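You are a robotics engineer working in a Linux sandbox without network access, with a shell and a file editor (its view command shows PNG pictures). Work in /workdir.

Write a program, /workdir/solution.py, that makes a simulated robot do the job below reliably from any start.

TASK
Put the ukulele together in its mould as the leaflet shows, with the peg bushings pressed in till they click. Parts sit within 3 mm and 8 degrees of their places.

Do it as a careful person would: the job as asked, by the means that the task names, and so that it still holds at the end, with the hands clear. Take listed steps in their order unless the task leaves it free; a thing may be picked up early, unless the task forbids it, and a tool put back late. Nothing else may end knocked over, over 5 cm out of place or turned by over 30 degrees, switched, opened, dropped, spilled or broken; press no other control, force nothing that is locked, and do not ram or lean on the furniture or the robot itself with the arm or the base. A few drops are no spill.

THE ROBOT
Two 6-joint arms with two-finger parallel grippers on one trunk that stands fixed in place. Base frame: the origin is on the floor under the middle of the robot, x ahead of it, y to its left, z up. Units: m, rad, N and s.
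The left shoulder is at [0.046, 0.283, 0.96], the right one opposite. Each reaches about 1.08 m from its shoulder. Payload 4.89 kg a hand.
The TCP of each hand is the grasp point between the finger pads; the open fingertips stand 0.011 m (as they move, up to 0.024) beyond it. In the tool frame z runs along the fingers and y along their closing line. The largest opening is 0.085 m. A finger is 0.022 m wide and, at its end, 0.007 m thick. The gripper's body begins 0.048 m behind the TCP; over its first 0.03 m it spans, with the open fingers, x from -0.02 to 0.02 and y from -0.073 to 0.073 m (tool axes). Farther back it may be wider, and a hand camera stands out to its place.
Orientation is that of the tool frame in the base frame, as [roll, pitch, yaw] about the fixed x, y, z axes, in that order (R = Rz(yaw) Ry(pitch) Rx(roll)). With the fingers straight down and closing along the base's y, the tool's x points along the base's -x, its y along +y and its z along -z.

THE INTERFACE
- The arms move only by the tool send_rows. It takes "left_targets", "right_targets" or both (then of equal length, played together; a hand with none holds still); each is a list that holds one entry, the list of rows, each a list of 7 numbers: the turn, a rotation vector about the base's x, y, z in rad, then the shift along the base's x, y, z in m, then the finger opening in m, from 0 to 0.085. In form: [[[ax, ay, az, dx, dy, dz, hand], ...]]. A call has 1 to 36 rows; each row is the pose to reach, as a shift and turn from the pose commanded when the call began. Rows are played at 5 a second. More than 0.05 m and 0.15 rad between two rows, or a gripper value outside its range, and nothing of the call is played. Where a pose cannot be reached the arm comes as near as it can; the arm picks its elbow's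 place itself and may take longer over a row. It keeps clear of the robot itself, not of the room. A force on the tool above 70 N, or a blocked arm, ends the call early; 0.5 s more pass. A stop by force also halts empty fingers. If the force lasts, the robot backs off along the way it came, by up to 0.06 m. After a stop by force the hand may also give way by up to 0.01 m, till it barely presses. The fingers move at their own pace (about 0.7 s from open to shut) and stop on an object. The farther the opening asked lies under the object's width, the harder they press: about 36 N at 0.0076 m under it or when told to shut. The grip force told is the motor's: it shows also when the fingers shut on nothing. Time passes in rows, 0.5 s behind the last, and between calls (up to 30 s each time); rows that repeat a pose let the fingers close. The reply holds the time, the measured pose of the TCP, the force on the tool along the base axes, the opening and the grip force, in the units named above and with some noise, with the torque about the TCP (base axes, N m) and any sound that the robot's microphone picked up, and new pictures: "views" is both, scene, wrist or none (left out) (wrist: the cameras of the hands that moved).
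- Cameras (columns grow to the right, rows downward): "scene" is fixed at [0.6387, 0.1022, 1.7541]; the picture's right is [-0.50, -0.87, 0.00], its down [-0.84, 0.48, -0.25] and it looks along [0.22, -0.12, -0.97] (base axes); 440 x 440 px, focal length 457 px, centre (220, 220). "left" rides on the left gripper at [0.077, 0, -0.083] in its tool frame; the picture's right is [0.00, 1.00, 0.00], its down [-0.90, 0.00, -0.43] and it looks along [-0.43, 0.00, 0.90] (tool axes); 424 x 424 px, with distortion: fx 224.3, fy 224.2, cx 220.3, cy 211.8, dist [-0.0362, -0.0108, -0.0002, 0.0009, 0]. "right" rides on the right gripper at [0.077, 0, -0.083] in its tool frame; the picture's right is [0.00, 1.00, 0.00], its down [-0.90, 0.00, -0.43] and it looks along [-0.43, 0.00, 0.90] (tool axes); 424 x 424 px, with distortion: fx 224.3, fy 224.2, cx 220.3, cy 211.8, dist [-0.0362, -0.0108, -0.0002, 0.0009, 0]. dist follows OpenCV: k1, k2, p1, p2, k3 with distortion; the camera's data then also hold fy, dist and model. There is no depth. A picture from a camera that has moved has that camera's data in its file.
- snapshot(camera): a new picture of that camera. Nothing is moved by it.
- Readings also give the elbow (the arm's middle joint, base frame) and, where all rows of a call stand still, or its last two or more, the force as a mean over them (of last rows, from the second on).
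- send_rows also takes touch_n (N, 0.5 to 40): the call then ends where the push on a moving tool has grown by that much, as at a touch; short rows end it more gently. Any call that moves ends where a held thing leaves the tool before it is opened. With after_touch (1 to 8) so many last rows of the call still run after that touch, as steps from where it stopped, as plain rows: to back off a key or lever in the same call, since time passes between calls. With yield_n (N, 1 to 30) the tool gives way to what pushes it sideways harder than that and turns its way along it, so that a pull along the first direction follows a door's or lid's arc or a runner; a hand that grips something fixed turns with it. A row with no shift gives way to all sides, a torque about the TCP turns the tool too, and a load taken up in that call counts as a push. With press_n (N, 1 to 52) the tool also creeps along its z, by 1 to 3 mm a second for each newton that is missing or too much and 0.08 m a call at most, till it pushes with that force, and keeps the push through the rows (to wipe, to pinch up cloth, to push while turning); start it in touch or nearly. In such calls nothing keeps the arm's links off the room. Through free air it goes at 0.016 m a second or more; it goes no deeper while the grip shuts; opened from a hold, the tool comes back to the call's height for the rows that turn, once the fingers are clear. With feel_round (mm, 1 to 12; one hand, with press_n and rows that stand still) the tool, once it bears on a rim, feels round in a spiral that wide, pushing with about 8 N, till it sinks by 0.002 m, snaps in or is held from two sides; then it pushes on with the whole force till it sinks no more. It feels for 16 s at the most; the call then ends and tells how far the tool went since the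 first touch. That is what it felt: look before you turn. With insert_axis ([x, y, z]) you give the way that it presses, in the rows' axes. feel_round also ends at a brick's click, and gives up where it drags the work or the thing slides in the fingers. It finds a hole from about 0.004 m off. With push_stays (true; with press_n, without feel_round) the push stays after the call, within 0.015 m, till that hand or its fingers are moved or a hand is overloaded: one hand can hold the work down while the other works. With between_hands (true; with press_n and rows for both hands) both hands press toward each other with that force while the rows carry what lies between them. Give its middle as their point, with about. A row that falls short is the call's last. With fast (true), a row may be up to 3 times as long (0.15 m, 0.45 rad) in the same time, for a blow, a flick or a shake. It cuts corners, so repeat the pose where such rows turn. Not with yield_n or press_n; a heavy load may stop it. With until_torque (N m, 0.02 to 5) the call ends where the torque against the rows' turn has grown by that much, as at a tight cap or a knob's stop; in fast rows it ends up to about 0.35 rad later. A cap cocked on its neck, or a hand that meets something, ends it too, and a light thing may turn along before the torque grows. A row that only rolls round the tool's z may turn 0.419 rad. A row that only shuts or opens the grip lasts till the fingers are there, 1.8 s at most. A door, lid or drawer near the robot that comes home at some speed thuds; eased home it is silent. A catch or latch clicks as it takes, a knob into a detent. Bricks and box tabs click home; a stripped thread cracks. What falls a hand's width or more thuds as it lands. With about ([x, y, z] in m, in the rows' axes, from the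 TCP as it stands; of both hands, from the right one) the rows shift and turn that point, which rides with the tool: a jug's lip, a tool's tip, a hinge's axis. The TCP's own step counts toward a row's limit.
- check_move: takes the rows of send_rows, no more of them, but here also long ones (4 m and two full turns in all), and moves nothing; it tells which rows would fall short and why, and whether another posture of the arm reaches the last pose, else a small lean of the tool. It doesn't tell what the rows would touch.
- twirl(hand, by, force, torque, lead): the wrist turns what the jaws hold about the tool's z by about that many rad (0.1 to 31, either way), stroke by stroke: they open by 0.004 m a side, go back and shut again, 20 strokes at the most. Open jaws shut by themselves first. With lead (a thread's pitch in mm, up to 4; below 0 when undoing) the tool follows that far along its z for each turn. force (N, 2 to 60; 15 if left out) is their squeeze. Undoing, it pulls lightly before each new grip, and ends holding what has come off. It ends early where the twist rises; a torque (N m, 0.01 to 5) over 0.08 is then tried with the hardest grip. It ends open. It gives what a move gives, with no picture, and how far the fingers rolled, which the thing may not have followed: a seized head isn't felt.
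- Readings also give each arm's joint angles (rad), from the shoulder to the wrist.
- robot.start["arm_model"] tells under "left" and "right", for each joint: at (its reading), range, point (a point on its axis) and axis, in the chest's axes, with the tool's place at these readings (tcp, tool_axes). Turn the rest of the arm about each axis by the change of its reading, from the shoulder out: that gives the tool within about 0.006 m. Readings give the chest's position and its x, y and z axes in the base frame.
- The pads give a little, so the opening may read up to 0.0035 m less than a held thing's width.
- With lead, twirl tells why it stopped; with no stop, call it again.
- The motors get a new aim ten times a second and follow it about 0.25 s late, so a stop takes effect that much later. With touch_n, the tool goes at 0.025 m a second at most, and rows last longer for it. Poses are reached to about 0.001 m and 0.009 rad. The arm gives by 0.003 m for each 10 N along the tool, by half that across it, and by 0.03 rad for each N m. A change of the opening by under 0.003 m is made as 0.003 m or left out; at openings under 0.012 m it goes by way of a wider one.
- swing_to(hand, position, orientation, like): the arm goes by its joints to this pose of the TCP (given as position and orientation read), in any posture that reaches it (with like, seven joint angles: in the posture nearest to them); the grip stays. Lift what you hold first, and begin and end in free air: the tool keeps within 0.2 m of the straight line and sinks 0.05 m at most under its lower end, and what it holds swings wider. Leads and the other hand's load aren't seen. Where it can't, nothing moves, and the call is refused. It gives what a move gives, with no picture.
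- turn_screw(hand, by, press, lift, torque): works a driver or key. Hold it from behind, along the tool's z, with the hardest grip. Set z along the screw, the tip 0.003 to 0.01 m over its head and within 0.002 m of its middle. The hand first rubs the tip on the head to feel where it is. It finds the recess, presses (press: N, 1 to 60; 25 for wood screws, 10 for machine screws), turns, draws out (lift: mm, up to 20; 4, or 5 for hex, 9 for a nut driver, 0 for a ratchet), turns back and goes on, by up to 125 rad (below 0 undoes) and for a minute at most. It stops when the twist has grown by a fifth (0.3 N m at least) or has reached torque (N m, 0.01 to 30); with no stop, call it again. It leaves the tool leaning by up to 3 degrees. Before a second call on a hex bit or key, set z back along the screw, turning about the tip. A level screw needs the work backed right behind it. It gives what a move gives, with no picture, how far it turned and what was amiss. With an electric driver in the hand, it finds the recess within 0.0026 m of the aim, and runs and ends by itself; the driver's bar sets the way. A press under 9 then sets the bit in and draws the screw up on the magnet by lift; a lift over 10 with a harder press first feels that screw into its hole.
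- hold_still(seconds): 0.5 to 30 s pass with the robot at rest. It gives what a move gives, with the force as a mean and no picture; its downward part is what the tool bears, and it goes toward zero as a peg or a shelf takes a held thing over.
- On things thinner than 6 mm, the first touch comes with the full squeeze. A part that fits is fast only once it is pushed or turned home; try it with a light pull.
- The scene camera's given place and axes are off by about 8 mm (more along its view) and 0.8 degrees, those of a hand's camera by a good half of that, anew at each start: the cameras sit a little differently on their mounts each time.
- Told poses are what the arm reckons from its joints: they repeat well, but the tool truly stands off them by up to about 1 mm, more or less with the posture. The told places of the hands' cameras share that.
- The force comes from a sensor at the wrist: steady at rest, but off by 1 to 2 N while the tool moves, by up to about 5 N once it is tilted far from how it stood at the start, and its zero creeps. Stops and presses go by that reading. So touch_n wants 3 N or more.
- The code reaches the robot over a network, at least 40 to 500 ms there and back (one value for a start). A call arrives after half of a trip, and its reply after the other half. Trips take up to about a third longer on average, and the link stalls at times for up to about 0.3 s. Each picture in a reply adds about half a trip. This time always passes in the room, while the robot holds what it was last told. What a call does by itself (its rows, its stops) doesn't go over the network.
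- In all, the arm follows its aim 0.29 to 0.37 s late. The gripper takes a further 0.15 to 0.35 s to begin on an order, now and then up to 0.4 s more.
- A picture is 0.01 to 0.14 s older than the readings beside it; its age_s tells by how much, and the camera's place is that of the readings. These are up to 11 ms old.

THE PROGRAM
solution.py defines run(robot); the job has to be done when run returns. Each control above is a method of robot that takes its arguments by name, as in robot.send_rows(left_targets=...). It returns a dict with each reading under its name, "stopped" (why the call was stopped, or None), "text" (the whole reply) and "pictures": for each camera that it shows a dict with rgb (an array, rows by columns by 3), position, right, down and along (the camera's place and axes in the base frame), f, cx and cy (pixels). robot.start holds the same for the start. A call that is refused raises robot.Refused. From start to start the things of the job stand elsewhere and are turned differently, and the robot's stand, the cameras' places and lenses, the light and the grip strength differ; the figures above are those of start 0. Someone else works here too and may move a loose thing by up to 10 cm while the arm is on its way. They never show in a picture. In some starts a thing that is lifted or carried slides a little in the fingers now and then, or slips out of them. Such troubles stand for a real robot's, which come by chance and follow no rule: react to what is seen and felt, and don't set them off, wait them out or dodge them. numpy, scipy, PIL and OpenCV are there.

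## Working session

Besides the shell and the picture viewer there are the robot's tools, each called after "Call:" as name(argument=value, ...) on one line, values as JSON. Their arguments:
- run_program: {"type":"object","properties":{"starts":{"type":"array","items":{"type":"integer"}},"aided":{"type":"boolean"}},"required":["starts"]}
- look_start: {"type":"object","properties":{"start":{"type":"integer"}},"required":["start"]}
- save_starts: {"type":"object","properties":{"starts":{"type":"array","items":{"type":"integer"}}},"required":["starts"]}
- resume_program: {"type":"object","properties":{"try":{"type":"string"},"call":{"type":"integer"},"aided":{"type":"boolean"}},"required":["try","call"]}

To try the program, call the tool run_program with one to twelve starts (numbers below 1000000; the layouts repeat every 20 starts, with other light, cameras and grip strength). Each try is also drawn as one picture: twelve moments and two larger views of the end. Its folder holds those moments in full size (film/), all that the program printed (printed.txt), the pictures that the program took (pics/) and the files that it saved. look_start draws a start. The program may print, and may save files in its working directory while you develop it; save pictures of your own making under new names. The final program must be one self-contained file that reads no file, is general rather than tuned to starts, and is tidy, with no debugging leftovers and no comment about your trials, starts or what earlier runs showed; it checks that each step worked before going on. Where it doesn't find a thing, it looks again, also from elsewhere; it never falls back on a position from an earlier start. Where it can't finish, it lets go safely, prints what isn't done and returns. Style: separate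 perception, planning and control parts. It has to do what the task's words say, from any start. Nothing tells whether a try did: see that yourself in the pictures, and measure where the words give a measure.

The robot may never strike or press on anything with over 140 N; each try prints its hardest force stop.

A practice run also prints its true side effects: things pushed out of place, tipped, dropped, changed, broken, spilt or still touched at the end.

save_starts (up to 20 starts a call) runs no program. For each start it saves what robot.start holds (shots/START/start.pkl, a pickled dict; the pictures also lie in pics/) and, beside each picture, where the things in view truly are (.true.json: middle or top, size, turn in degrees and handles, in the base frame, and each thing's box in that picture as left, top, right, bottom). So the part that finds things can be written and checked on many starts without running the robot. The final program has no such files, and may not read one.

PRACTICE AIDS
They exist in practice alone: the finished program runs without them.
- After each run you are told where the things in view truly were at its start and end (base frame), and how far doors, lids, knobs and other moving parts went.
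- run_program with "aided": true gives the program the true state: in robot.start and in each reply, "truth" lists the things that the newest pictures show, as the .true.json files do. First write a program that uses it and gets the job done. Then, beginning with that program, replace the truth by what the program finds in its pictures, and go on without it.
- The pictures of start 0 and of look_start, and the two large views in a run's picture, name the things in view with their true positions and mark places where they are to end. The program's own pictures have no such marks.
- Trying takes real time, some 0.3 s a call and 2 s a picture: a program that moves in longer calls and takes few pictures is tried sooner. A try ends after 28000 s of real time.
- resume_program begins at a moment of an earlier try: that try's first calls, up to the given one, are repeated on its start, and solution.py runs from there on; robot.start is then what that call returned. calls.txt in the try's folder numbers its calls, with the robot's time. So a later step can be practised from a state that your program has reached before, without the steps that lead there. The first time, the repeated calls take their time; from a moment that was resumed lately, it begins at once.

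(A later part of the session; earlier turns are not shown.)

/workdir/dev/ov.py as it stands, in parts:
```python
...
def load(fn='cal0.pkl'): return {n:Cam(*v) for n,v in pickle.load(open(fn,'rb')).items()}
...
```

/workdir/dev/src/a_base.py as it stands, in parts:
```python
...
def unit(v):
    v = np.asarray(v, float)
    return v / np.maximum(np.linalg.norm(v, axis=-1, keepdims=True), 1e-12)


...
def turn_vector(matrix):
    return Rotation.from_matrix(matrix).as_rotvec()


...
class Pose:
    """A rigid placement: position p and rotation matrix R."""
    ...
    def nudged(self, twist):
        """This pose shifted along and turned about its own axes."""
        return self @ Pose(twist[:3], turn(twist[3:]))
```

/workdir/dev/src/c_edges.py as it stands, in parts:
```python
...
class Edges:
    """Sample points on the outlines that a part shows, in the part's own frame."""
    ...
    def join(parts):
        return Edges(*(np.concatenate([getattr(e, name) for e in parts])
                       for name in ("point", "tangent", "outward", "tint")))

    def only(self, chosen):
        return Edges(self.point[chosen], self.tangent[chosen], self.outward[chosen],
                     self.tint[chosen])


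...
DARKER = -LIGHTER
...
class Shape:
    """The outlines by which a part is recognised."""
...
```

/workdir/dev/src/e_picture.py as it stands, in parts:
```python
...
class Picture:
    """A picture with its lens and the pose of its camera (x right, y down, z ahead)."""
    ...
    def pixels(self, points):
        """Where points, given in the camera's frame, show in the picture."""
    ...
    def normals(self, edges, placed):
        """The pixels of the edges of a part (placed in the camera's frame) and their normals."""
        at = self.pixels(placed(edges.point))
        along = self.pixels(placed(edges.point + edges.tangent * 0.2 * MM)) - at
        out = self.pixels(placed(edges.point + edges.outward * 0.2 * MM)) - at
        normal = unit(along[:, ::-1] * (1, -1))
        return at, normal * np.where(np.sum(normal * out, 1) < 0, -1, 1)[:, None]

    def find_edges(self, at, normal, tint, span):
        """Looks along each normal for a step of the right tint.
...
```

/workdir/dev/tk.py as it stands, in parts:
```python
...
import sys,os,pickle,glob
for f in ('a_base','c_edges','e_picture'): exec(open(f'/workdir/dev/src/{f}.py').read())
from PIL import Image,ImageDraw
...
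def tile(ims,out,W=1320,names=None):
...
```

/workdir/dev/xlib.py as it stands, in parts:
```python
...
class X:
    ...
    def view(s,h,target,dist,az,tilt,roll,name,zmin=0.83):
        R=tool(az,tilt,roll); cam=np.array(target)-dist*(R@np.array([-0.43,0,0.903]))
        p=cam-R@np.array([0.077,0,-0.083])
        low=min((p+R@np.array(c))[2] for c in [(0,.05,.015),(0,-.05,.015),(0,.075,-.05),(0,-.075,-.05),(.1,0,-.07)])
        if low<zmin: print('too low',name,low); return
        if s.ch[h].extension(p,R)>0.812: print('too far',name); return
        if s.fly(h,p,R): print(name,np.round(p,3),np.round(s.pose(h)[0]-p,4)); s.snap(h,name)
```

```bash
cd /workdir && cat dev/e3.py; head -c 6000 runs/005_start0/printed.txt; python - <<'E'
import pickle
s=pickle.load(open('shots/0/start.pkl','rb')); print(s.keys()); print(s['text'][:1500]); print(s['arm_model']['left'])
E
```

```text
def tipz(w): return np.sqrt(.0575**2-(.037-(.085-w)/2)**2)-.033
def run(robot):
    x=X(robot); x.ch={h:Chain(robot.start,h) for h in ('left','right')}
    h='left'
    def P(tag,p=None,R=None):
        s=x.st; pp,RR=x.pose(h)
        print(tag,'t',s['t'],'p',np.round(pp*1e3,1) if p is None else np.round((pp-p)*1e3,2),'' if R is None else np.round(Rot.from_matrix(RR@R.T).as_rotvec()*1e3,1),'F',s[h+'_force'],'T',s[h+'_torque'],'w',s[h+'_gripper_width'],s[h+'_gripper_force'],'|',[l for l in x.last['text'].split('\n') if not l.startswith(('t:','left','right','chest'))])
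    R=tool(-20,25,180); p=np.array([.80,.0,.86])
    x.fly(h,p,R); P('fly',p,R)
    for k in range(3): x.go(h,p,R,hold=0); P('fix',p,R)
    for d in ([.0003,0,0],[0,.0003,0],[0,0,-.0003],[-.0005,0,0],[0,-.002,0],[0,0,-.01],[0,0,.01]):
        p0=x.pose(h)[0]; x.go(h,p0+d,hold=0); P('step %s'%d,p0)
    for w in (.06,.03,.012,.008,.005,0,.016):
        x.go(h,w=w); P('w%g'%w); x.snap(h,'w%g'%w)
    R2=tool(0,0,0)
    def show(name):
        x.fly(h,[.72,.0,.92],tool(-30,0,0)); 
        x.snap(h,name+'_own')
        tp=x.pose(h)[0]-[0,0,.034]
        x.view('right',tp,.125,60,55,0,name+'_side',zmin=.8)
        x.fly('right',[.6,-.3,1.0],tool(0,0))
    for name,c,az,wd,z in [('peg',(.813,.055),0,.005,.783),('pin',(.777,.06),0,.008,.767),('nut',(.777,-.115),-90,.005,.7565),('saddle',(.777,-.2),-90,.003,.757)]:
        R=tool(az,0 if name!='saddle' else 15,0); p=np.array([*c,z])-R[:,2]*.0243+[0,0,0 if name!='saddle' else .002]
        x.fly(h,p+[0,0,.04],R,w=.018); x.go(h,p+[0,0,.04],R); x.go(h,p,R,touch_n=5); P(name+' down',p,R)
        x.go(h,w=0,hold=2); P('grip',p,R); x.go(h,p+[0,0,.06],R); P('lift')
        show(name)
        x.fly(h,p+[0,0,.04],R); x.go(h,p+[0,0,.04],R); x.go(h,p+[0,0,.025],R); x.go(h,p-[0,0,.001],R,touch_n=4); P('back',p,R)
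        x.go(h,w=.018,hold=2); x.go(h,p+[0,0,.06],R)
    R=tool(-20,25,180); p=np.array([.70,.11,.80]); x.fly(h,p,R,w=0); x.go(h,p-[0,0,.025],R); P('over')
    for tn,st in ((3,.02),(3,.002),(3,.0005)):
        p0=x.pose(h)[0]; x.go(h,p0-[0,0,.015 if st>.01 else .005],R,step=st,touch_n=tn); P('touch')
        x.upd(robot.hold_still(seconds=.5)); P('hold')
        x.go(h,x.pose(h)[0]+[0,0,.003],R); P('up')
    x.go(h,p,R)
    x.save()
NO IK [0.8  0.   0.86]
fly t 0.0 p [-193.1  230.5  223.2] [  606.1  -106.5 -2734.2] F [0.0, 0.0, 0.0] T [0.0, 0.0, 0.0] w 0.0852 0.1 | []
fix t 5.2 p [-4.4  6.8  5. ] [ 18.2  -5.  -74.3] F [0.0, -0.5, 1.1] T [0.07, 0.03, 0.02] w 0.0852 0.1 | []
fix t 6.2 p [-3.2  6.8  4.5] [ 18.2  -5.  -74.3] F [-0.4, -0.7, 0.5] T [0.07, -0.07, 0.02] w 0.0852 0.1 | []
fix t 7.1 p [-2.6  8.1  3.6] [ 18.2  -5.  -74.3] F [-0.4, -0.3, 0.4] T [0.03, -0.07, 0.02] w 0.0852 0.1 | []
step [0.0003, 0, 0] t 8.0 p [ 0.7 -0.6 -0.4]  F [-0.2, -0.4, 0.4] T [0.04, -0.04, 0.02] w 0.0852 0.0 | []
step [0, 0.0003, 0] t 9.0 p [0.1 0.  0.1]  F [-0.3, -0.3, 0.4] T [0.02, -0.05, 0.02] w 0.0852 0.1 | []
step [0, 0, -0.0003] t 9.9 p [0. 0. 0.]  F [-0.4, -0.3, 0.5] T [0.01, -0.06, 0.01] w 0.0852 0.1 | []
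step [-0.0005, 0, 0] t 10.8 p [-1.   0.4  0.3]  F [-0.1, -0.4, 0.4] T [0.03, -0.02, 0.02] w 0.0852 0.0 | []
step [0, -0.002, 0] t 11.8 p [-0.2 -2.3 -0.5]  F [0.0, 0.0, 0.2] T [-0.01, -0.04, -0.02] w 0.0852 0.0 | []
step [0, 0, -0.01] t 12.7 p [ 0.2  0.1 -8.9]  F [-0.1, -0.6, 1.1] T [0.07, 0.0, 0.03] w 0.0852 0.0 | []
step [0, 0, 0.01] t 13.7 p [0.1 0.2 9.3]  F [0.1, -0.3, 0.0] T [0.02, -0.04, -0.03] w 0.0852 0.3 | []
w0.06 t 15.6 p [797.4   5.9 863.6]  F [-0.1, -0.1, 0.0] T [0.0, -0.06, -0.01] w 0.0603 0.0 | []
w0.03 t 17.3 p [797.4   5.9 863.6]  F [0.0, -0.2, -0.1] T [0.01, -0.04, 0.0] w 0.0303 0.0 | []
w0.012 t 19.1 p [797.4   5.9 863.6]  F [0.0, -0.1, -0.1] T [-0.01, -0.07, -0.01] w 0.0123 0.0 | []
w0.008 t 20.6 p [797.4   5.9 863.6]  F [0.1, -0.4, -0.2] T [0.03, -0.06, 0.0] w 0.0087 0.0 | []
w0.005 t 22.6 p [797.4   5.9 863.6]  F [0.0, -0.1, -0.1] T [0.0, -0.05, -0.02] w 0.0057 0.1 | []
w0 t 24.3 p [797.4   5.9 863.6]  F [0.1, -0.2, -0.1] T [0.01, -0.04, -0.02] w 0.0 29.0 | []
w0.016 t 26.0 p [797.4   5.9 863.6]  F [-0.1, -0.2, 0.0] T [0.01, -0.06, -0.01] w 0.0159 0.1 | []
peg down t 36.9 p [ 0.5  0.4 -0.3] [ 1.6 -4.   0.4] F [0.0, -0.5, 0.1] T [0.05, 0.0, 0.01] w 0.0189 0.0 | []
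grip t 38.8 p [ 0.5  0.5 -0.3] [-7.6  2.  -0.4] F [-0.3, -0.8, 0.0] T [0.1, -0.07, 0.0] w 0.0051 33.0 | []
lift t 40.2 p [813.   55.2 867.3]  F [0.0, -0.5, -0.2] T [0.05, 0.0, -0.02] w 0.0051 32.8 | []
STOP stopped in row 13 (right hand): the force on the tool passed its limit at 70 N (the readings are from after the stop); the commanded pose is now the measured one
back t 55.3 p [-0.1  0.1 -0.4] [-1.6 -2.   3.6] F [0.1, -0.5, 1.4] T [0.04, -0.01, 0.01] w 0.0051 32.7 | ['stops so far: 1, the hardest at 70 N']
pin down t 63.4 p [-0.3  0.6 -0.6] [1.6 2.  3.6] F [0.0, -0.8, 1.2] T [0.11, -0.03, 0.0] w 0.018 0.0 | ['stops so far: 1, the hardest at 70 N']
grip t 65.1 p [-0.3  0.5 -0.6] [ 1.6  2.  -5.6] F [-0.1, -0.5, 0.8] T [0.08, -0.04, 0.01] w 0.0081 35.4 | ['stops so far: 1, the hardest at 70 N']
lift t 66.4 p [776.7  60.2 851.7]  F [-0.3, -0.6, -0.2] T [0.07, -0.05, -0.03] w 0.0081 35.8 | ['stops so far: 1, the hardest at 70 N']
pin_side [ 0.714 -0.01   0.922] [-0.0003 -0.0003 -0.0002]
back t 81.8 p [ 0.2 -0.2 -0.4] [-3.6  9.   1.6] F [-0.7, -0.2, 1.5] T [0.03, -0.04, 0.01] w 0.0081 35.2 | ['stops so far: 1, the hardest at 70 N']
nut down t 92.7 p [ 0.1 -0.9  0.1] [-7.  -1.6 -3.8] F [-0.1, -0.4, 0.8] T [0.05, -0.02, 0.03] w 0.0183 0.0 | ['stops so far: 1, the hardest at 70 N']
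grip t 94.6 p [ 0.  -0.9  0.1] [-7.  -1.6 -1.8] F [-0.5, -0.7, 0.9] T [0.03, 0.0, 0.04] w 0.0048 34.0 | ['stops so far: 1, the hardest at 70 N']
lift t 96.0 p [ 776.8 -114.2  840.8]  F [-0.4, -0.7, 0.3] T [0.1, -0.05, -0.02] w 0.0048 33.1 | ['stops so far: 1, the hardest at 70 N']
nut_side [ 0.714 -0.01   0.923] [-0.0007 -0.0002 -0.0004]
STOP stopped in row 2 (left hand): the force on the tool changed by as much as was asked; the commanded pose now lies on the row's line, as far along as the tool got
back t 113.7 p [ 0.3 -0.5  2.5] [-5.   4.6  0.2] F [0.2, -0.7, 1.6] T [0.01, -0.03, 0.0] w 0.0048 32.6 | ['stops so far: 1, the hardest at 70 N', "stopped in row 2 (left hand): the force on the tool changed by as much as was asked; the commanded pose now lies on the row's line, as far along as the tool got"]
saddle down t 122.0 p [0.2  0.11 0.73] [-0.2  3.5  0.3] F [0.1, -0.2, 1.0] T [0.04, 0.01, 0.0] w 0.018 0.1 | ['stops so far: 1, the hardest at 70 N']
grip t 124.0 p [0.2  0.21 0.83] [-0.2  3.5  0.3] F [0.3, 0.0, 0.8] T [0.02, 0.03, 0.0] w 0.0033 31.1 | ['stops so far: 1, the hardest at 70 N']
lift t 125.3 p [ 777.2 -193.7  842. ]  F [0.6, 0.3, 0.0] T [-0.02, 0.07, -0.03] w 0.0033 30.5 | ['stops so far: 1, the hardest at 70 N']
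saddle_side [ 0.714 -0.01   0.922] [-0.0007 -0.0002  0.0002]
STOP stopped in row 2 (left hand): the force on the tool changed by as much as was asked; the commanded pose now lies on the row's line, as far along as the tool got
back t 143.3 p [0.3  0.21 0.73] [-0.2  5.4  5.8] F [-0.5, 0.1, 1.2] T [0.0, -0.05, 0.02] w 0.0033 30.7 | ['stops so far: 1, the hardest at 70 N', "stopped in row 2 (left hand): the force on the tool changed by as much as was asked; the commanded pose now lies on the row's line, as far along as the tool got"]
over t 157.5 p [699.5 110.1 774.8]  F [-0.2, -0.3, 1.0] T [0.03, 0.0, 0.02] w 0.0 29.1 | ['stops so far: 1, the hardest at 70 N']
STOP stopped in row 2 (left hand): the force on the tool changed by as much as was asked; the commanded pose now lies on the row's line, as far along as the tool got
touch t 159.0 p [699.4 110.2 766.5]  F [-0.1, -0.5, 0.7] T [0.07, -0.01, 0.02] w 0.0 28.9 | ['stops so far: 1, the hardest at 70 N', "stopped in row 2 (left hand): the force on the tool changed by as much as was asked; the commanded pose now lies on the row's line, as far along as the tool got"]
hold t 160.1 p [699.4 110.1 766.5]  F [0.0, -0.4, 0.6] T [0.06, 0.0, 0.01] w 0.0 28.8 | ['stops so far: 1, the hardest at 70 N']
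up t 161.2 p [699.4 110.2 769.4]  F [0.4, 0.1, -0.1] T [-0.04, -0.01, -0.06] w 0.0 29.2 | ['stops so far: 1, the hardest at 70 N']
STOP stopped in row 4 (left hand): the force on the tool changed by as much as was asked; dict_keys(['stopped', 'text', 't', 'left_position', 'left_orientation', 'left_force', 'left_torque', 'left_gripper_width', 'left_gripper_force', 'left_joint angles', 'left_elbow', 'right_position', 'right_orientation', 'right_force', 'right_torque', 'right_gripper_width', 'right_gripper_force', 'right_joint angles', 'right_elbow', 'chest position', 'chest axes', 'pictures', 'arm_model'])
t: 0.0
left_position: [0.6069, 0.2305, 1.0832]
left_orientation: [3.141, 0.0, 3.14]
left_force: [0.0, 0.0, 0.0]
left_torque: [0.0, 0.0, 0.0]
left_gripper_width: 0.0852
left_gripper_force: 0.1
left_joint angles: [0.099, 0.176, 0.0, 1.531, 1.707, 1.571, 0.098]
left_elbow: [0.134, 0.406, 1.378]
right_position: [0.5223, -0.2039, 1.0385]
right_orientation: [3.141, 0.0, 3.14]
right_force: [0.0, 0.0, 0.0]
right_torque: [0.0, 0.0, 0.0]
right_gripper_width: 0.0852
right_gripper_force: 0.1
right_joint angles: [0.171, 0.035, 0.0, 1.806, 1.841, 1.571, 0.173]
right_elbow: [0.0731, -0.411, 1.3851]
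chest position: [0.0001, -0.0001, 0.9601]
chest axes: [[1.0, -0.0004, 0.0], [0.0004, 1.0, 0.0], [0.0, 0.0, 1.0]]
{'at': [0.09913, 0.17593, 0.0, 1.531, 1.70676, 1.57027, 0.09791], 'range': [[-2.96706, 2.96706], [-1.65806, 1.95477], [0.0, 0.0], [0.03491, 2.86234], [-1.15192, 4.76475], [-2.96706, 2.96706], [-3.05433, 3.05433]], 'point': [[0.06, 0.42, 0.0], [0.0463, 0.2827, 0.0], [0.0463, 0.2827, 0.0], [0.1334, 0.4057, 0.4184], [0.5198, 0.3672, 0.3652], [0.5072, 0.2408, 0.3652], [0.6067, 0.2309, 0.2652]], 'axis': [[0.0, 0.0, -1.0], [0.099, 0.9951, 0.0], [0.0, 0.0, 0.0], [0.099, 0.9951, 0.0], [-0.099, -0.9951, 0.0], [0.9951, -0.099, -0.0001], [0.0002, 0.0005, 1.0]], 'slides': [False, False, False, False, False, False, False], 'tcp': [0.6067, 0.2308, 0.1232], 'tool_axes': [[-1.0, 0.0013, 0.0002], [0.0013, 1.0, -0.0005], [-0.0002, -0.0005, -1.0]]}
```

```bash
cd /workdir/dev && python - <<'E'
from tk import *
D=pickle.load(open('../runs/007_start1/D.pkl','rb'))
c=np.array([d[0] for d in D])*1e3; m=np.array([d[2] for d in D])*1e3
e=m-c; e-=e.mean(0)
for i in list(range(1,26))+list(range(41,50))+list(range(162,180)): print(i,c[i]-c[i-1],m[i]-m[i-1],e[i],turn_vector(D[i][3]@D[i-1][3].T)*1e3)
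for i in list(range(81,96))+list(range(122,128)): print(i,turn_vector(D[i][1]@D[i-1][1].T)*1e3,turn_vector(D[i][3]@D[i-1][3].T)*1e3,turn_vector(D[i-1][3].T@D[i][3])*1e3,e[i])
E
```

```text
1 [-0.01 -0.16 -0.11] [0. 0. 0.] [ 0.16  0.47 -0.46] [0. 0. 0.]
2 [ 0.48  0.59 -0.43] [0. 0. 0.] [-0.32 -0.12 -0.03] [0. 0. 0.]
3 [-1.03 -0.63  0.3 ] [-0.7 -0.9 -0.2] [ 0.   -0.4  -0.53] [0. 0. 0.]
4 [-0.42  0.16 -0.51] [-0.7  0.8 -0.9] [-0.27  0.24 -0.91] [0. 0. 0.]
5 [ 0.64 -0.13  0.37] [ 0.6 -0.4  0.9] [-0.31 -0.03 -0.39] [0. 0. 0.]
6 [0.46 0.63 0.08] [0.6 0.5 0.1] [-0.17 -0.16 -0.36] [0. 0. 0.]
7 [ 0.38 -0.68  0.19] [ 0.9 -0.4  0. ] [ 0.35  0.12 -0.55] [0. 0. 0.]
8 [-0.19  0.3  -0.44] [-0.1  0.2  0.1] [ 0.44  0.02 -0.02] [0. 0. 0.]
9 [-0.73 -0.22  0.39] [-0.8  0.4  0. ] [ 0.37  0.64 -0.4 ] [0. 0. 0.]
10 [-0.04  0.1  -0.15] [ 0.  -0.1  0. ] [ 0.4   0.44 -0.25] [0. 0. 0.]
11 [0.62 0.17 0.21] [0. 0. 0.] [-0.22  0.27 -0.45] [0. 0. 0.]
12 [-0.48 -0.14  0.17] [0. 0. 0.] [ 0.26  0.41 -0.63] [0. 0. 0.]
13 [ 0.86 -0.45  0.29] [ 0.9 -0.5  0. ] [ 0.3   0.36 -0.92] [0. 0. 0.]
14 [-0.06  0.82 -0.5 ] [0. 0. 0.] [ 0.36 -0.46 -0.42] [0. 0. 0.]
15 [-0.66  0.27  0.68] [-1.1  0.8  0.8] [-0.08  0.07 -0.3 ] [0. 0. 0.]
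16 [ 0.85 -0.06 -0.64] [ 1.  -0.3 -0.6] [ 0.08 -0.17 -0.26] [0. 0. 0.]
17 [-1.2  -0.53  0.12] [-1.1 -0.1  0.1] [ 0.18  0.26 -0.28] [0. 0. 0.]
18 [-0.03  0.16 -0.09] [0. 0. 0.] [ 0.21  0.1  -0.18] [0. 0. 0.]
19 [ 0.79 -0.63 -0.44] [ 0.8 -0.4 -0.2] [0.22 0.33 0.05] [0. 0. 0.]
20 [-0.45  0.01  0.96] [0. 0. 0.] [ 0.67  0.32 -0.91] [0. 0. 0.]
21 [-0.02  0.6  -0.8 ] [-0.9  0.4  0.1] [-0.2   0.12 -0.01] [0. 0. 0.]
22 [0.83 0.4  0.36] [ 0.6  0.8 -0.1] [-0.44  0.53 -0.47] [0. 0. 0.]
23 [-1.51 -0.51  0.02] [-0.6 -0.9  0.1] [ 0.48  0.13 -0.39] [0. 0. 0.]
24 [ 1.28 -0.27  0.46] [ 0.4 -0.4  0.8] [-0.4   0.   -0.04] [0. 0. 0.]
25 [-0.93 -0.02 -0.35] [-0.4  0.4 -1.1] [ 0.13  0.42 -0.79] [0. 0. 0.]
41 [-8.86 -3.92 -3.38] [-8.6 -4.  -3.1] [0.   0.19 0.07] [ 0.79 -0.45  0.42]
42 [0.02 1.57 0.8 ] [-0.1  1.4 -0.1] [-0.11  0.02 -0.84] [-0.79  0.45 -0.42]
43 [ 1.57 -5.21  3.35] [ 1.8 -4.8  3.9] [ 0.12  0.43 -0.29] [0. 0. 0.]
44 [ 5.55  9.46 -1.13] [ 5.3  8.9 -1. ] [-0.14 -0.14 -0.16] [0. 0. 0.]
45 [2.73 0.32 4.66] [3.  0.5 4.1] [ 0.13  0.05 -0.71] [0. 0. 0.]
46 [-13.63  -0.69  -3.24] [-13.5  -0.3  -2.8] [ 0.26  0.44 -0.27] [ 0.79 -0.45  0.42]
47 [11.16 -3.43  0.17] [10.7 -3.7  0.2] [-0.2   0.17 -0.24] [ 0.21  2.19 -0.42]
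48 [-0.42 -2.92 -9.14] [ 0.1 -3.1 -9.2] [ 0.32 -0.01 -0.31] [-1.   -1.73 -0.  ]
49 [-1.71 -1.78 11.93] [-1.7 -1.5 11.9] [ 0.33  0.27 -0.33] [0. 0. 0.]
162 [-0.23 -1.23  5.  ] [-0.6 -0.5  5.2] [ 0.05  0.61 -0.11] [-1.   -1.73  0.  ]
163 [ 0.  0. -5.] [-0.2 -0.3 -4.8] [-0.15  0.31  0.09] [1.   1.73 1.  ]
164 [-0.4   0.18  5.  ] [-0.2  0.2  5.2] [0.05 0.33 0.29] [-1.   -1.73 -0.  ]
165 [ 0.  0. -5.] [ 0.1 -0.2 -5.2] [0.15 0.13 0.09] [1.   1.73 0.  ]
166 [ 0.36 -0.22  5.  ] [0.1 0.  4.9] [-0.1   0.35 -0.01] [-1.   -1.73 -1.  ]
167 [ 0.  0. -5.] [ 0.   0.1 -5.2] [-0.1   0.45 -0.21] [1.   1.73 1.  ]
168 [0.11 0.06 5.  ] [0.1 0.  5.5] [-0.11  0.39  0.29] [-1.   -1.73 -0.  ]
169 [ 0.  0. -5.] [ 0.  -0.1 -5.1] [-0.11  0.29  0.19] [ 1.    1.73 -1.  ]
170 [-1.05  0.23  5.  ] [-1.3  0.2  5.2] [-0.36  0.26  0.39] [-1.   -1.73  0.  ]
171 [ 0.  0. -5.] [ 0.   0.  -5.5] [-0.36  0.26 -0.11] [ 1.    1.73 -0.  ]
172 [0.27 0.29 5.  ] [0.9 0.6 5.5] [0.27 0.57 0.39] [-1.   -1.73  1.  ]
173 [ 0.  0. -5.] [-0.1  0.  -5.1] [0.17 0.57 0.29] [1.   1.73 0.  ]
174 [ 0.9  -1.03  5.  ] [ 0.7 -1.9  4.8] [-0.03 -0.3   0.09] [0. 0. 0.]
175 [ 0.  0. -5.] [ 0.  -0.1 -5. ] [-0.03 -0.4   0.09] [0. 0. 0.]
176 [0.39 0.99 5.  ] [0.2 1.6 5.1] [-0.22  0.21  0.19] [-1.   -1.73 -0.  ]
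177 [ 0.  0. -5.] [-0.1 -0.1 -5.1] [-0.32  0.11  0.09] [ 1.    1.73 -1.  ]
178 [-0.4   0.21  5.  ] [0. 0. 5.] [ 0.08 -0.11  0.09] [-1.   -1.73  0.  ]
179 [ 0.  0. -5.] [-0.1  0.1 -5.1] [-0.02 -0.01 -0.01] [1.   1.73 1.  ]
81 [-7.16  8.42 -2.6 ] [-7.05  6.31 -2.26] [-9.35 -2.   -1.82] [ 0.3  -0.15 -0.21]
82 [ 0.42  3.17 -2.1 ] [  5.77   8.22 -10.59] [ -3.55 -10.06   9.96] [ 0.3  -0.15 -0.01]
83 [-3.36 -9.4   1.17] [-5.81 -8.19  1.59] [-0.17 10.01 -1.76] [ 0.2  -0.15 -0.11]
84 [ 9.15 -4.49  3.38] [ 5.44 -5.44  8.43] [10.28  2.01 -4.54] [ 0.1  -0.25 -0.01]
85 [-0.85  1.02 -2.57] [ 0. -0. -2.] [-0.84  0.    1.82] [ 0.1  -0.25 -0.11]
86 [-6.73 12.06 -3.46] [-4.13 15.06 -5.05] [-12.19 -11.    -0.05] [ 0.4  -0.15  0.29]
87 [  1.5  -13.65   1.45] [  0.02 -12.71  -0.1 ] [ 5.76 10.98  2.81] [ 0.1  -0.15 -0.01]
88 [ 1.8   7.33 -1.06] [0. 0. 0.] [0. 0. 0.] [ 0.1  -0.15 -0.01]
89 [-0.73 -8.74 -0.87] [0. 0. 0.] [0. 0. 0.] [ 0.1  -0.15 -0.01]
90 [11.78  9.81  0.21] [11.53  1.39 -0.76] [ 8.1  -6.99  4.56] [ 0.1  -0.25  0.09]
91 [-16.38  -8.06   3.03] [-11.53  -1.39   0.76] [-8.1   6.99 -4.56] [ 0.1  -0.15 -0.01]
92 [ 5.5   0.91 -5.05] [0. 0. 0.] [0. 0. 0.] [ 0.1  -0.25  0.09]
93 [5.56 4.77 3.66] [ 6.09  6.87 -1.17] [ 1.17 -9.    1.8 ] [ 0.1  -0.25  0.09]
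94 [ -6.58  -3.89 -10.25] [-6.12 -6.84 -7.83] [-4.91  8.98  6.39] [-0.   -0.15 -0.01]
95 [ 1.32 -2.17  7.74] [-0.  0.  6.] [ 2.52  0.02 -5.45] [-0.   -0.15 -0.01]
122 [12.56  4.14  5.21] [14.16  0.7   0.67] [10.82 -7.97  4.55] [-0.1  -0.05  0.29]
123 [17.36 25.13  9.44] [15.57 29.15 14.16] [  4.26 -33.16 -13.25] [ 0.1  -0.35  0.69]
124 [ -1.88  25.26 -17.23] [ -0.32  24.72 -15.57] [-18.11 -20.97   9.27] [ 0.5  -0.45  0.59]
125 [-32.8  -10.58  45.8 ] [-30.89  -7.64  44.17] [ -3.77  22.79 -49.29] [ 0.1  -0.15  0.09]
126 [ 20.17   5.34 -45.46] [ 18.11   5.76 -47.44] [ -7.03 -15.04  48.34] [ 0.1  -0.25  0.29]
127 [-42.89 -50.23  30.74] [-41.48 -47.57  30.54] [  2.08  62.67 -31.38] [-0.4  -0.05 -0.21]
```

```bash
cd /workdir/dev && cat >> src/c_edges.py <<'E'
E
python - <<'E'
import re
s=open('src/c_edges.py').read()
s=s.rstrip()+'''


def line(a, b, outward, tint, count=8):
    """A straight edge from a to b (mm) that is always in view."""
    points = np.linspace(a, b, count) * MM
    edges = Edges(points, *(np.tile(v, (count, 1)) for v in (unit(np.subtract(b, a)), outward, tint)))
    return lambda eye: edges


def prism(corners, low, high):
    """The corner points of an upright convex piece."""
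    return np.array([(x, y, z) for z in (low, high) for x, y in corners]) * MM


def block(x, y, length, width, low, high):
    return prism(np.array([(-1, -1), (1, -1), (1, 1), (-1, 1)]) * (length / 2, width / 2) + (x, y), low, high)


def turned(*profile, x=0.0, y=0.0):
    """The points of a convex piece with round sections, each given as (diameter, z)."""
    angles = np.arange(24) * np.pi / 12
    return np.array([(x + d / 2 * np.cos(a), y + d / 2 * np.sin(a), z) for d, z in profile for a in angles]) * MM


class Silhouette:
    """The outer outline of convex pieces, as seen from any side."""

    def __init__(self, pieces, tint, pitch=1.2):
        self.pieces, self.tint, self.pitch = pieces, tint, pitch * MM

    def __call__(self, eye):
        ahead = unit(np.concatenate(self.pieces).mean(0) - eye)
        across = np.linalg.svd(ahead[None])[2][1:]
        across[1] = np.cross(ahead, across[0])

        def flat(points):
            return np.float32(1e3 * (points - eye) @ across.T / ((points - eye) @ ahead)[:, None])

        rims = [piece[cv2.convexHull(flat(piece), returnPoints=False)[:, 0]] for piece in self.pieces]
        found = []
        for rim in rims:
            steps = np.roll(rim, -1, 0) - rim
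            seen = np.linalg.norm(np.cross(steps, ahead), axis=1) + 1e-9
            marks = np.r_[0, np.cumsum(seen)]
            at = np.arange(self.pitch / 2, marks[-1], self.pitch)
            side = np.searchsorted(marks, at) - 1
            points = rim[side] + steps[side] * ((at - marks[side]) / seen[side])[:, None]
            edges = Edges(points, unit(steps[side]), unit(np.cross(steps[side], points - eye)),
                          np.tile(self.tint, (len(at), 1)))
            others = [flat(other) for other in rims if other is not rim]
            found.append(edges.only(np.array([
                all(cv2.pointPolygonTest(other, tuple(map(float, p)), True) < -4 for other in others)
                for p in flat(points)], bool)))
        return Edges.join(found)
'''
open('src/c_edges.py','w').write(s)
E
cat > src/d_hand.py <<'E'


# The gripper, in its tool frame.
CAMERA_MOUNT = Pose([0.0769, 0, -0.0834], [[0, -0.9026, -0.4305], [1, 0, 0], [0, -0.4305, 0.9026]])
WIDEST = 0.085
FINGER_WIDTH = 0.022


def fingertip(opening):
    """How far the fingertips stand beyond the TCP; they swing forward as they close."""
    return np.sqrt(0.0575 ** 2 - (0.037 - (WIDEST - opening) / 2) ** 2) - 0.033


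def hand_pieces(opening):
    """The gripper as convex pieces: fingers, their links, the body and the camera."""
    y, tip = opening / 2 / MM, fingertip(opening) / MM
    sections = [
        (11, [(y, tip), (y + 7, tip), (y + 7, tip - 38), (y, tip - 38)]),
        (11, [(y + 7, tip - 14), (y + 14, tip - 38), (y + 2, tip - 38)]),
        (14, [(y + 2, tip - 36), (y + 14, tip - 36), (y + 31, tip - 48), (y + 31, tip - 57), (y + 2, tip - 52)]),
        (20, [(y + 1, tip - 42), (y + 8, tip - 38), (y + 15, tip - 45), (21, -78), (6, -74)]),
        (14, [(y + 20, tip - 47), (y + 31, tip - 48), (58 + y / 4, -62 - y / 2), (58 + y / 4, -95), (28, -90)]),
    ]
    pieces = [np.array([(x, side * a, b) for x in (-half, half) for a, b in corners]) * MM
              for side in (-1, 1) for half, corners in sections]
    return pieces + [block(0, 0, 60, 44, -80, -65), turned((76, -72), (76, -190))]


CAMERA_HOUSING = block(70, 0, 64, 56, -135, -70)


def finger_edges(opening):
    """The edges of the finger pads that stand out against the room."""
    y, tip = opening / 2 / MM, fingertip(opening) / MM
    lines = []
    for side in (-1, 1):
        lines += [line((-11, side * y, tip - 7), (-11, side * y, tip - 30), -X, DARKER),
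                  line((-5, side * y, tip), (5, side * y, tip), Z, DARKER, 5)]
    return Shape(*lines)
E
sed -i "s/('a_base','c_edges','e_picture')/('a_base','c_edges','d_hand','e_picture')/" tk.py
cat > f2.py <<'E'
from tk import *
ps,ms=pickle.load(open('g1.pkl','rb'))
L={e['name']:e for e in pickle.load(open('../runs/005_start0/log.pkl','rb'))}
L.update({e['name']:e for e in pickle.load(open('../runs/004_start0/log.pkl','rb'))})
ims=[]
for n in ('sb2','w0.06','w0.03','w0.005'):
    e=L[n]; p=Picture(e['pic'],CAMERA_MOUNT.nudged(ms[e['hand']])); w=e['w']; s=3
    im=Image.fromarray((255*(p.rgb/255)**.5).astype(np.uint8)).crop((0,220,424,424)).resize((424*s,204*s),Image.BICUBIC); d=ImageDraw.Draw(im)
    for pc in hand_pieces(w):
        q=p.camera.inv(pc); q=q[q[:,2]>.01]
        h=cv2.convexHull(np.float32(p.pixels(q)))[:,0]
        d.polygon([tuple(v) for v in (h-(0,220)+.5)*s],outline='cyan')
    ims.append(im)
tile(ims[:2],'a'); tile(ims[2:],'b')
E
python f2.py
```

```text
(no output)
```

View /workdir/v/a.png

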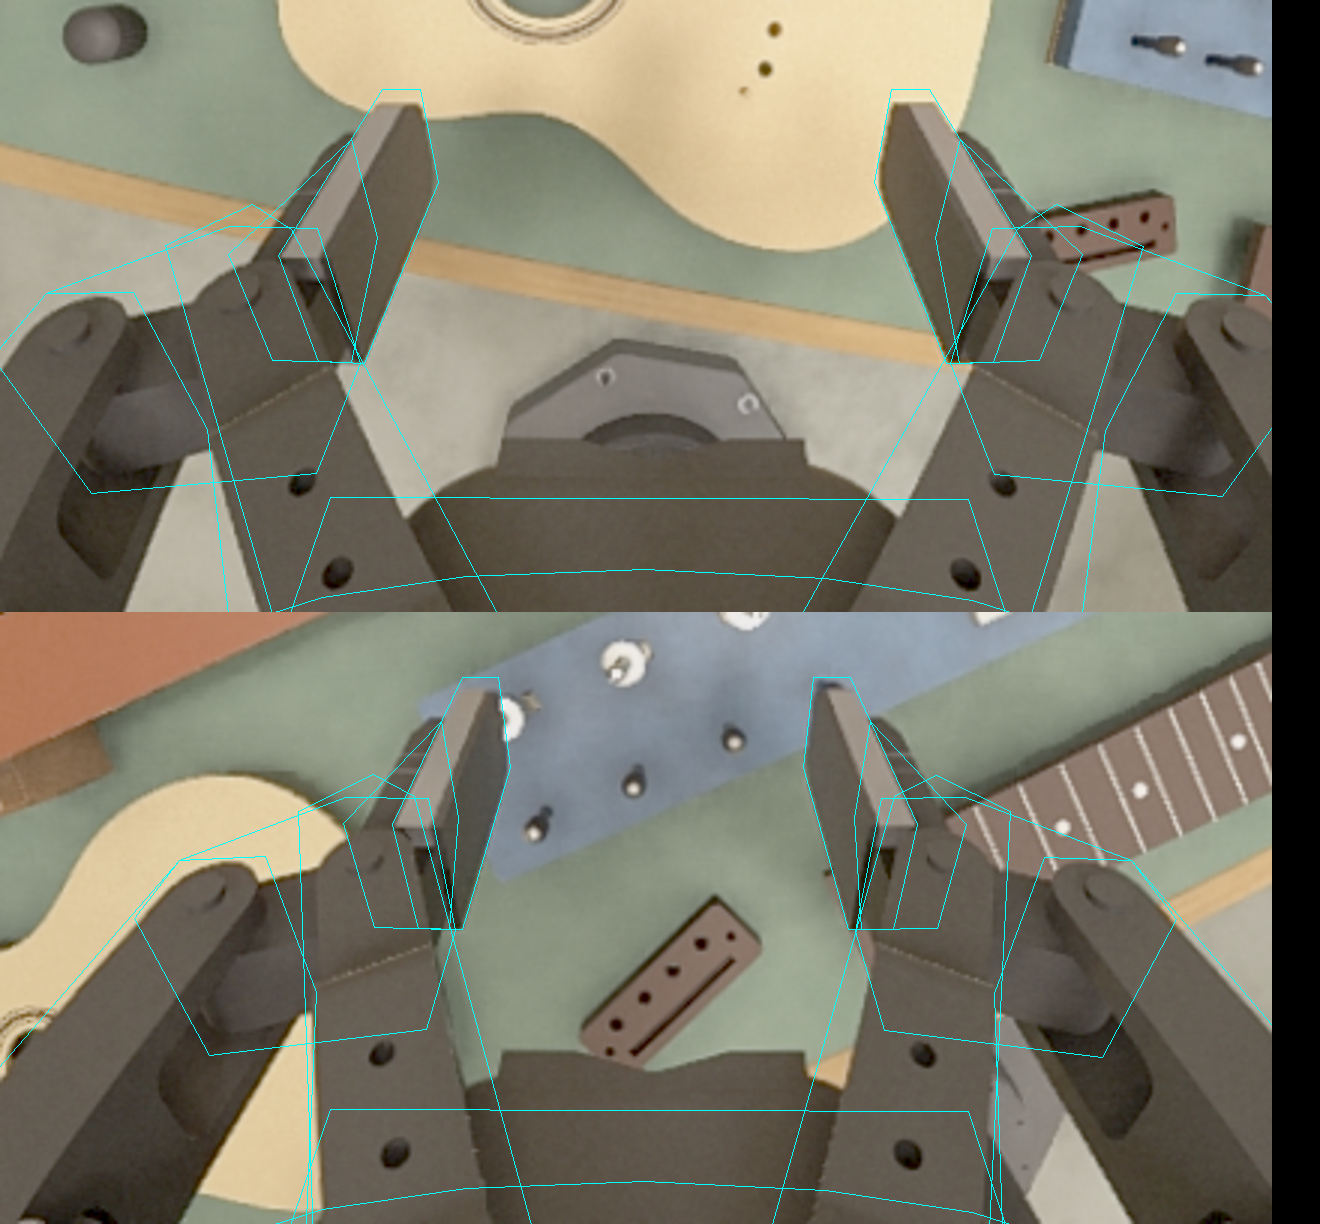

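View /workdir/v/b.png

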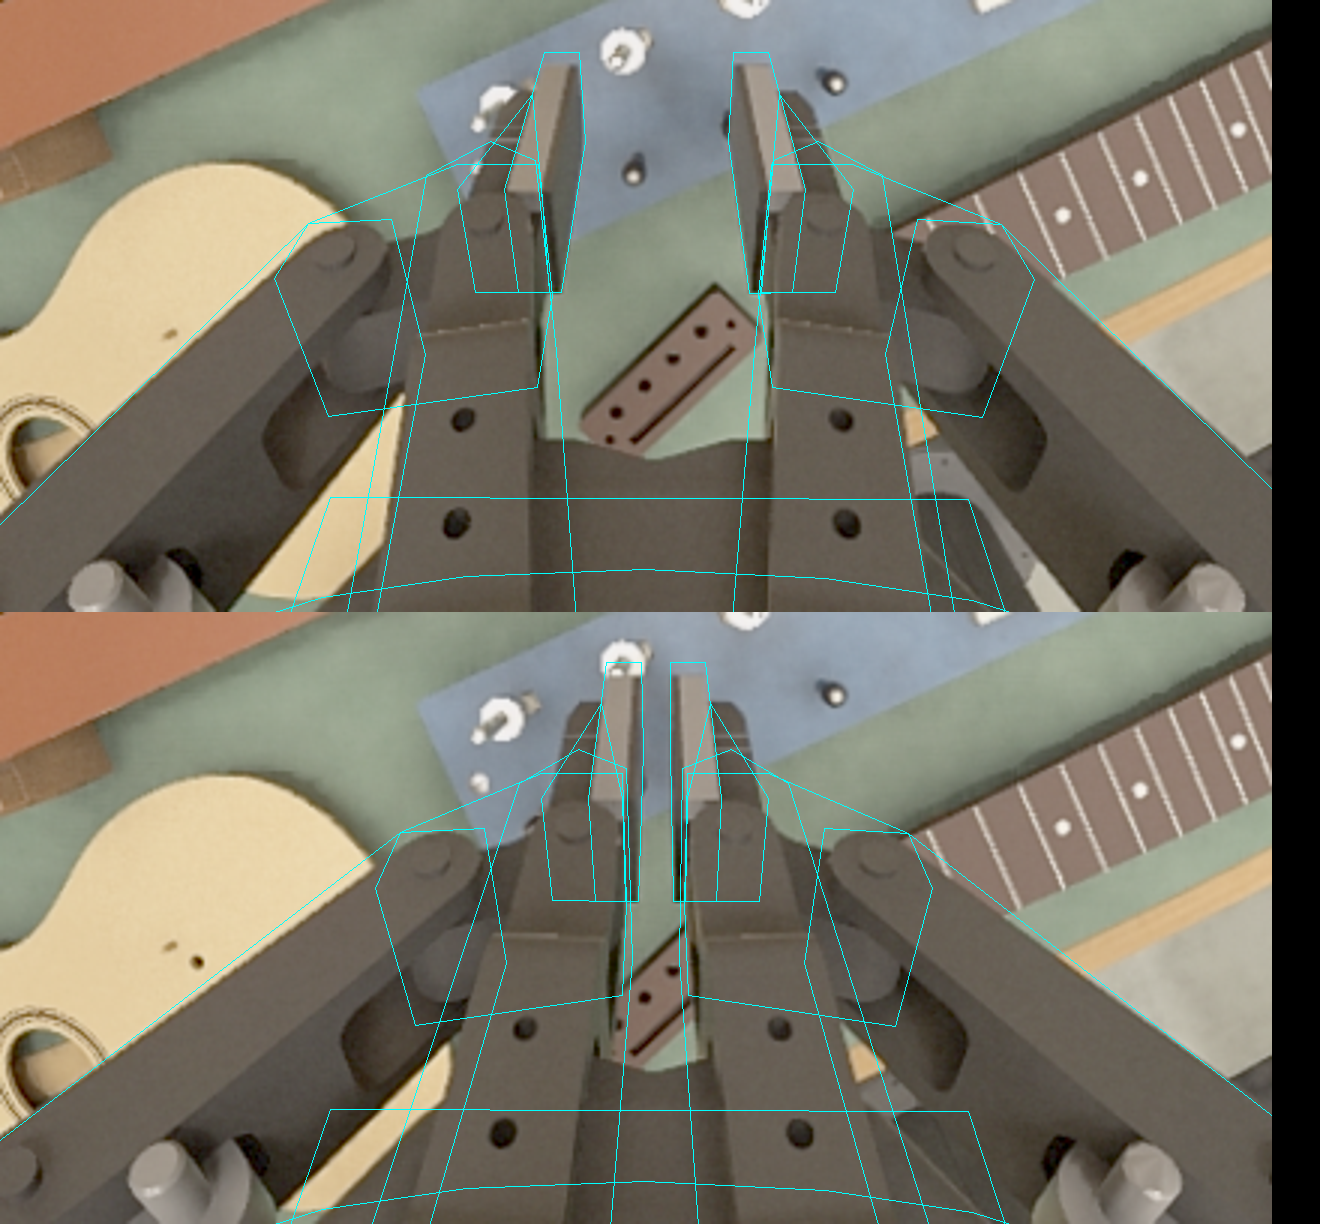

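```bash
cd /workdir/dev && python - <<'E'
s=open('src/d_hand.py').read()
s=s.replace("(11, [(y + 7, tip - 14), (y + 14, tip - 38), (y + 2, tip - 38)]),","(8, [(y + 7, tip - 4), (y + 13, tip - 8), (y + 16, tip - 38), (y + 2, tip - 38)]),")
s=s.replace("[block(0, 0, 60, 44, -80, -65), turned((76, -72), (76, -190))]","[block(0, 0, 62, 32, -80, -58), turned((76, -63), (76, -190))]")
open('src/d_hand.py','w').write(s)
E
cat > f3.py <<'E'
from tk import *
ps,ms=pickle.load(open('g1.pkl','rb'))
L=pickle.load(open('../runs/004_start0/log.pkl','rb'))+pickle.load(open('../runs/005_start0/log.pkl','rb'))[:5]
def lines(w):
    y, tip = w / 2 / MM, fingertip(w) / MM; D={}
    for s in(-1,1):
        D['far',s]=line((-11,s*y,tip-7),(-11,s*y,tip-30),-X,DARKER)
        D['tip',s]=line((-5,s*y,tip),(4,s*y,tip),Z,DARKER,5)
        D['pad',s]=line((11,s*(y+1.3),tip-8),(11,s*(y+1.3),tip-33),-s*Y,LIGHTER)
        D['out',s]=line((11,s*(y+7),tip-18),(11,s*(y+7),tip-33),s*Y,LIGHTER)
        D['bot',s]=line((11,s*(y+2.5),tip-37.5),(11,s*(y+5.8),tip-37.5),-Z,LIGHTER,4)
        D['top',s]=line((10.1,s*(y+2.5),tip-2.15),(10.1,s*(y+5.8),tip-2.15),Z,DARKER,4)
    return D
for h in('left','right'):
  for wsel in (.085,.06,.03):
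    out={}
    for e in L:
        if e['hand']!=h or abs(e['w']-wsel)>.002: continue
        p=Picture(e['pic'],CAMERA_MOUNT.nudged(ms[h]))
        for k,l in lines(e['w']).items():
            ed=l(None); at,n=p.normals(ed,p.camera.inv); off,w=p.find_edges(at,n,ed.tint,2.5); out.setdefault(k,[]).extend(off[w>.5])
    if out: print(h,wsel,' '.join(f'{k[0]}{k[1]:+d}:{np.median(v):.2f}({np.std(v):.2f},{len(v)})' for k,v in sorted(out.items()) if len(v)))
E
python f3.py
```

```text
left 0.085 bot-1:1.59(0.04,76) bot+1:1.28(0.11,76) far-1:-0.16(0.27,150) far+1:-0.19(0.26,146) out-1:-0.61(0.07,152) out+1:-0.55(0.08,152) pad-1:-0.47(0.07,152) pad+1:-0.57(0.11,152) tip-1:-0.74(0.12,94) tip+1:-0.60(0.31,85) top-1:-0.78(0.51,54) top+1:-0.60(1.15,58)
left 0.06 bot-1:1.57(0.03,4) bot+1:1.07(0.04,4) far-1:0.01(0.09,8) far+1:-0.11(0.10,7) out-1:-0.79(0.10,8) out+1:-0.58(0.04,8) pad-1:-0.42(0.10,8) pad+1:-0.45(0.13,8) tip-1:-0.36(0.63,5) tip+1:-0.40(0.14,5) top-1:-1.34(0.00,1) top+1:1.75(0.63,4)
left 0.03 bot-1:1.38(0.05,4) bot+1:1.25(0.02,4) far-1:-0.12(0.11,8) far+1:-0.23(0.16,8) out-1:-0.72(0.05,8) out+1:-0.52(0.09,8) pad-1:-0.53(0.09,8) pad+1:-0.60(0.09,8) tip-1:-0.23(0.12,5) tip+1:-0.09(1.00,5) top-1:-1.56(0.00,1) top+1:-0.15(0.07,3)
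right 0.085 bot-1:1.26(0.03,44) bot+1:1.07(0.10,44) far-1:0.11(0.26,85) far+1:-0.18(0.24,84) out-1:-0.89(0.09,88) out+1:-0.59(0.06,88) pad-1:-0.24(0.10,88) pad+1:-0.51(0.08,88) tip-1:-0.47(0.14,49) tip+1:-0.55(0.47,50) top-1:-1.00(0.48,30) top+1:-0.66(0.70,33)
```

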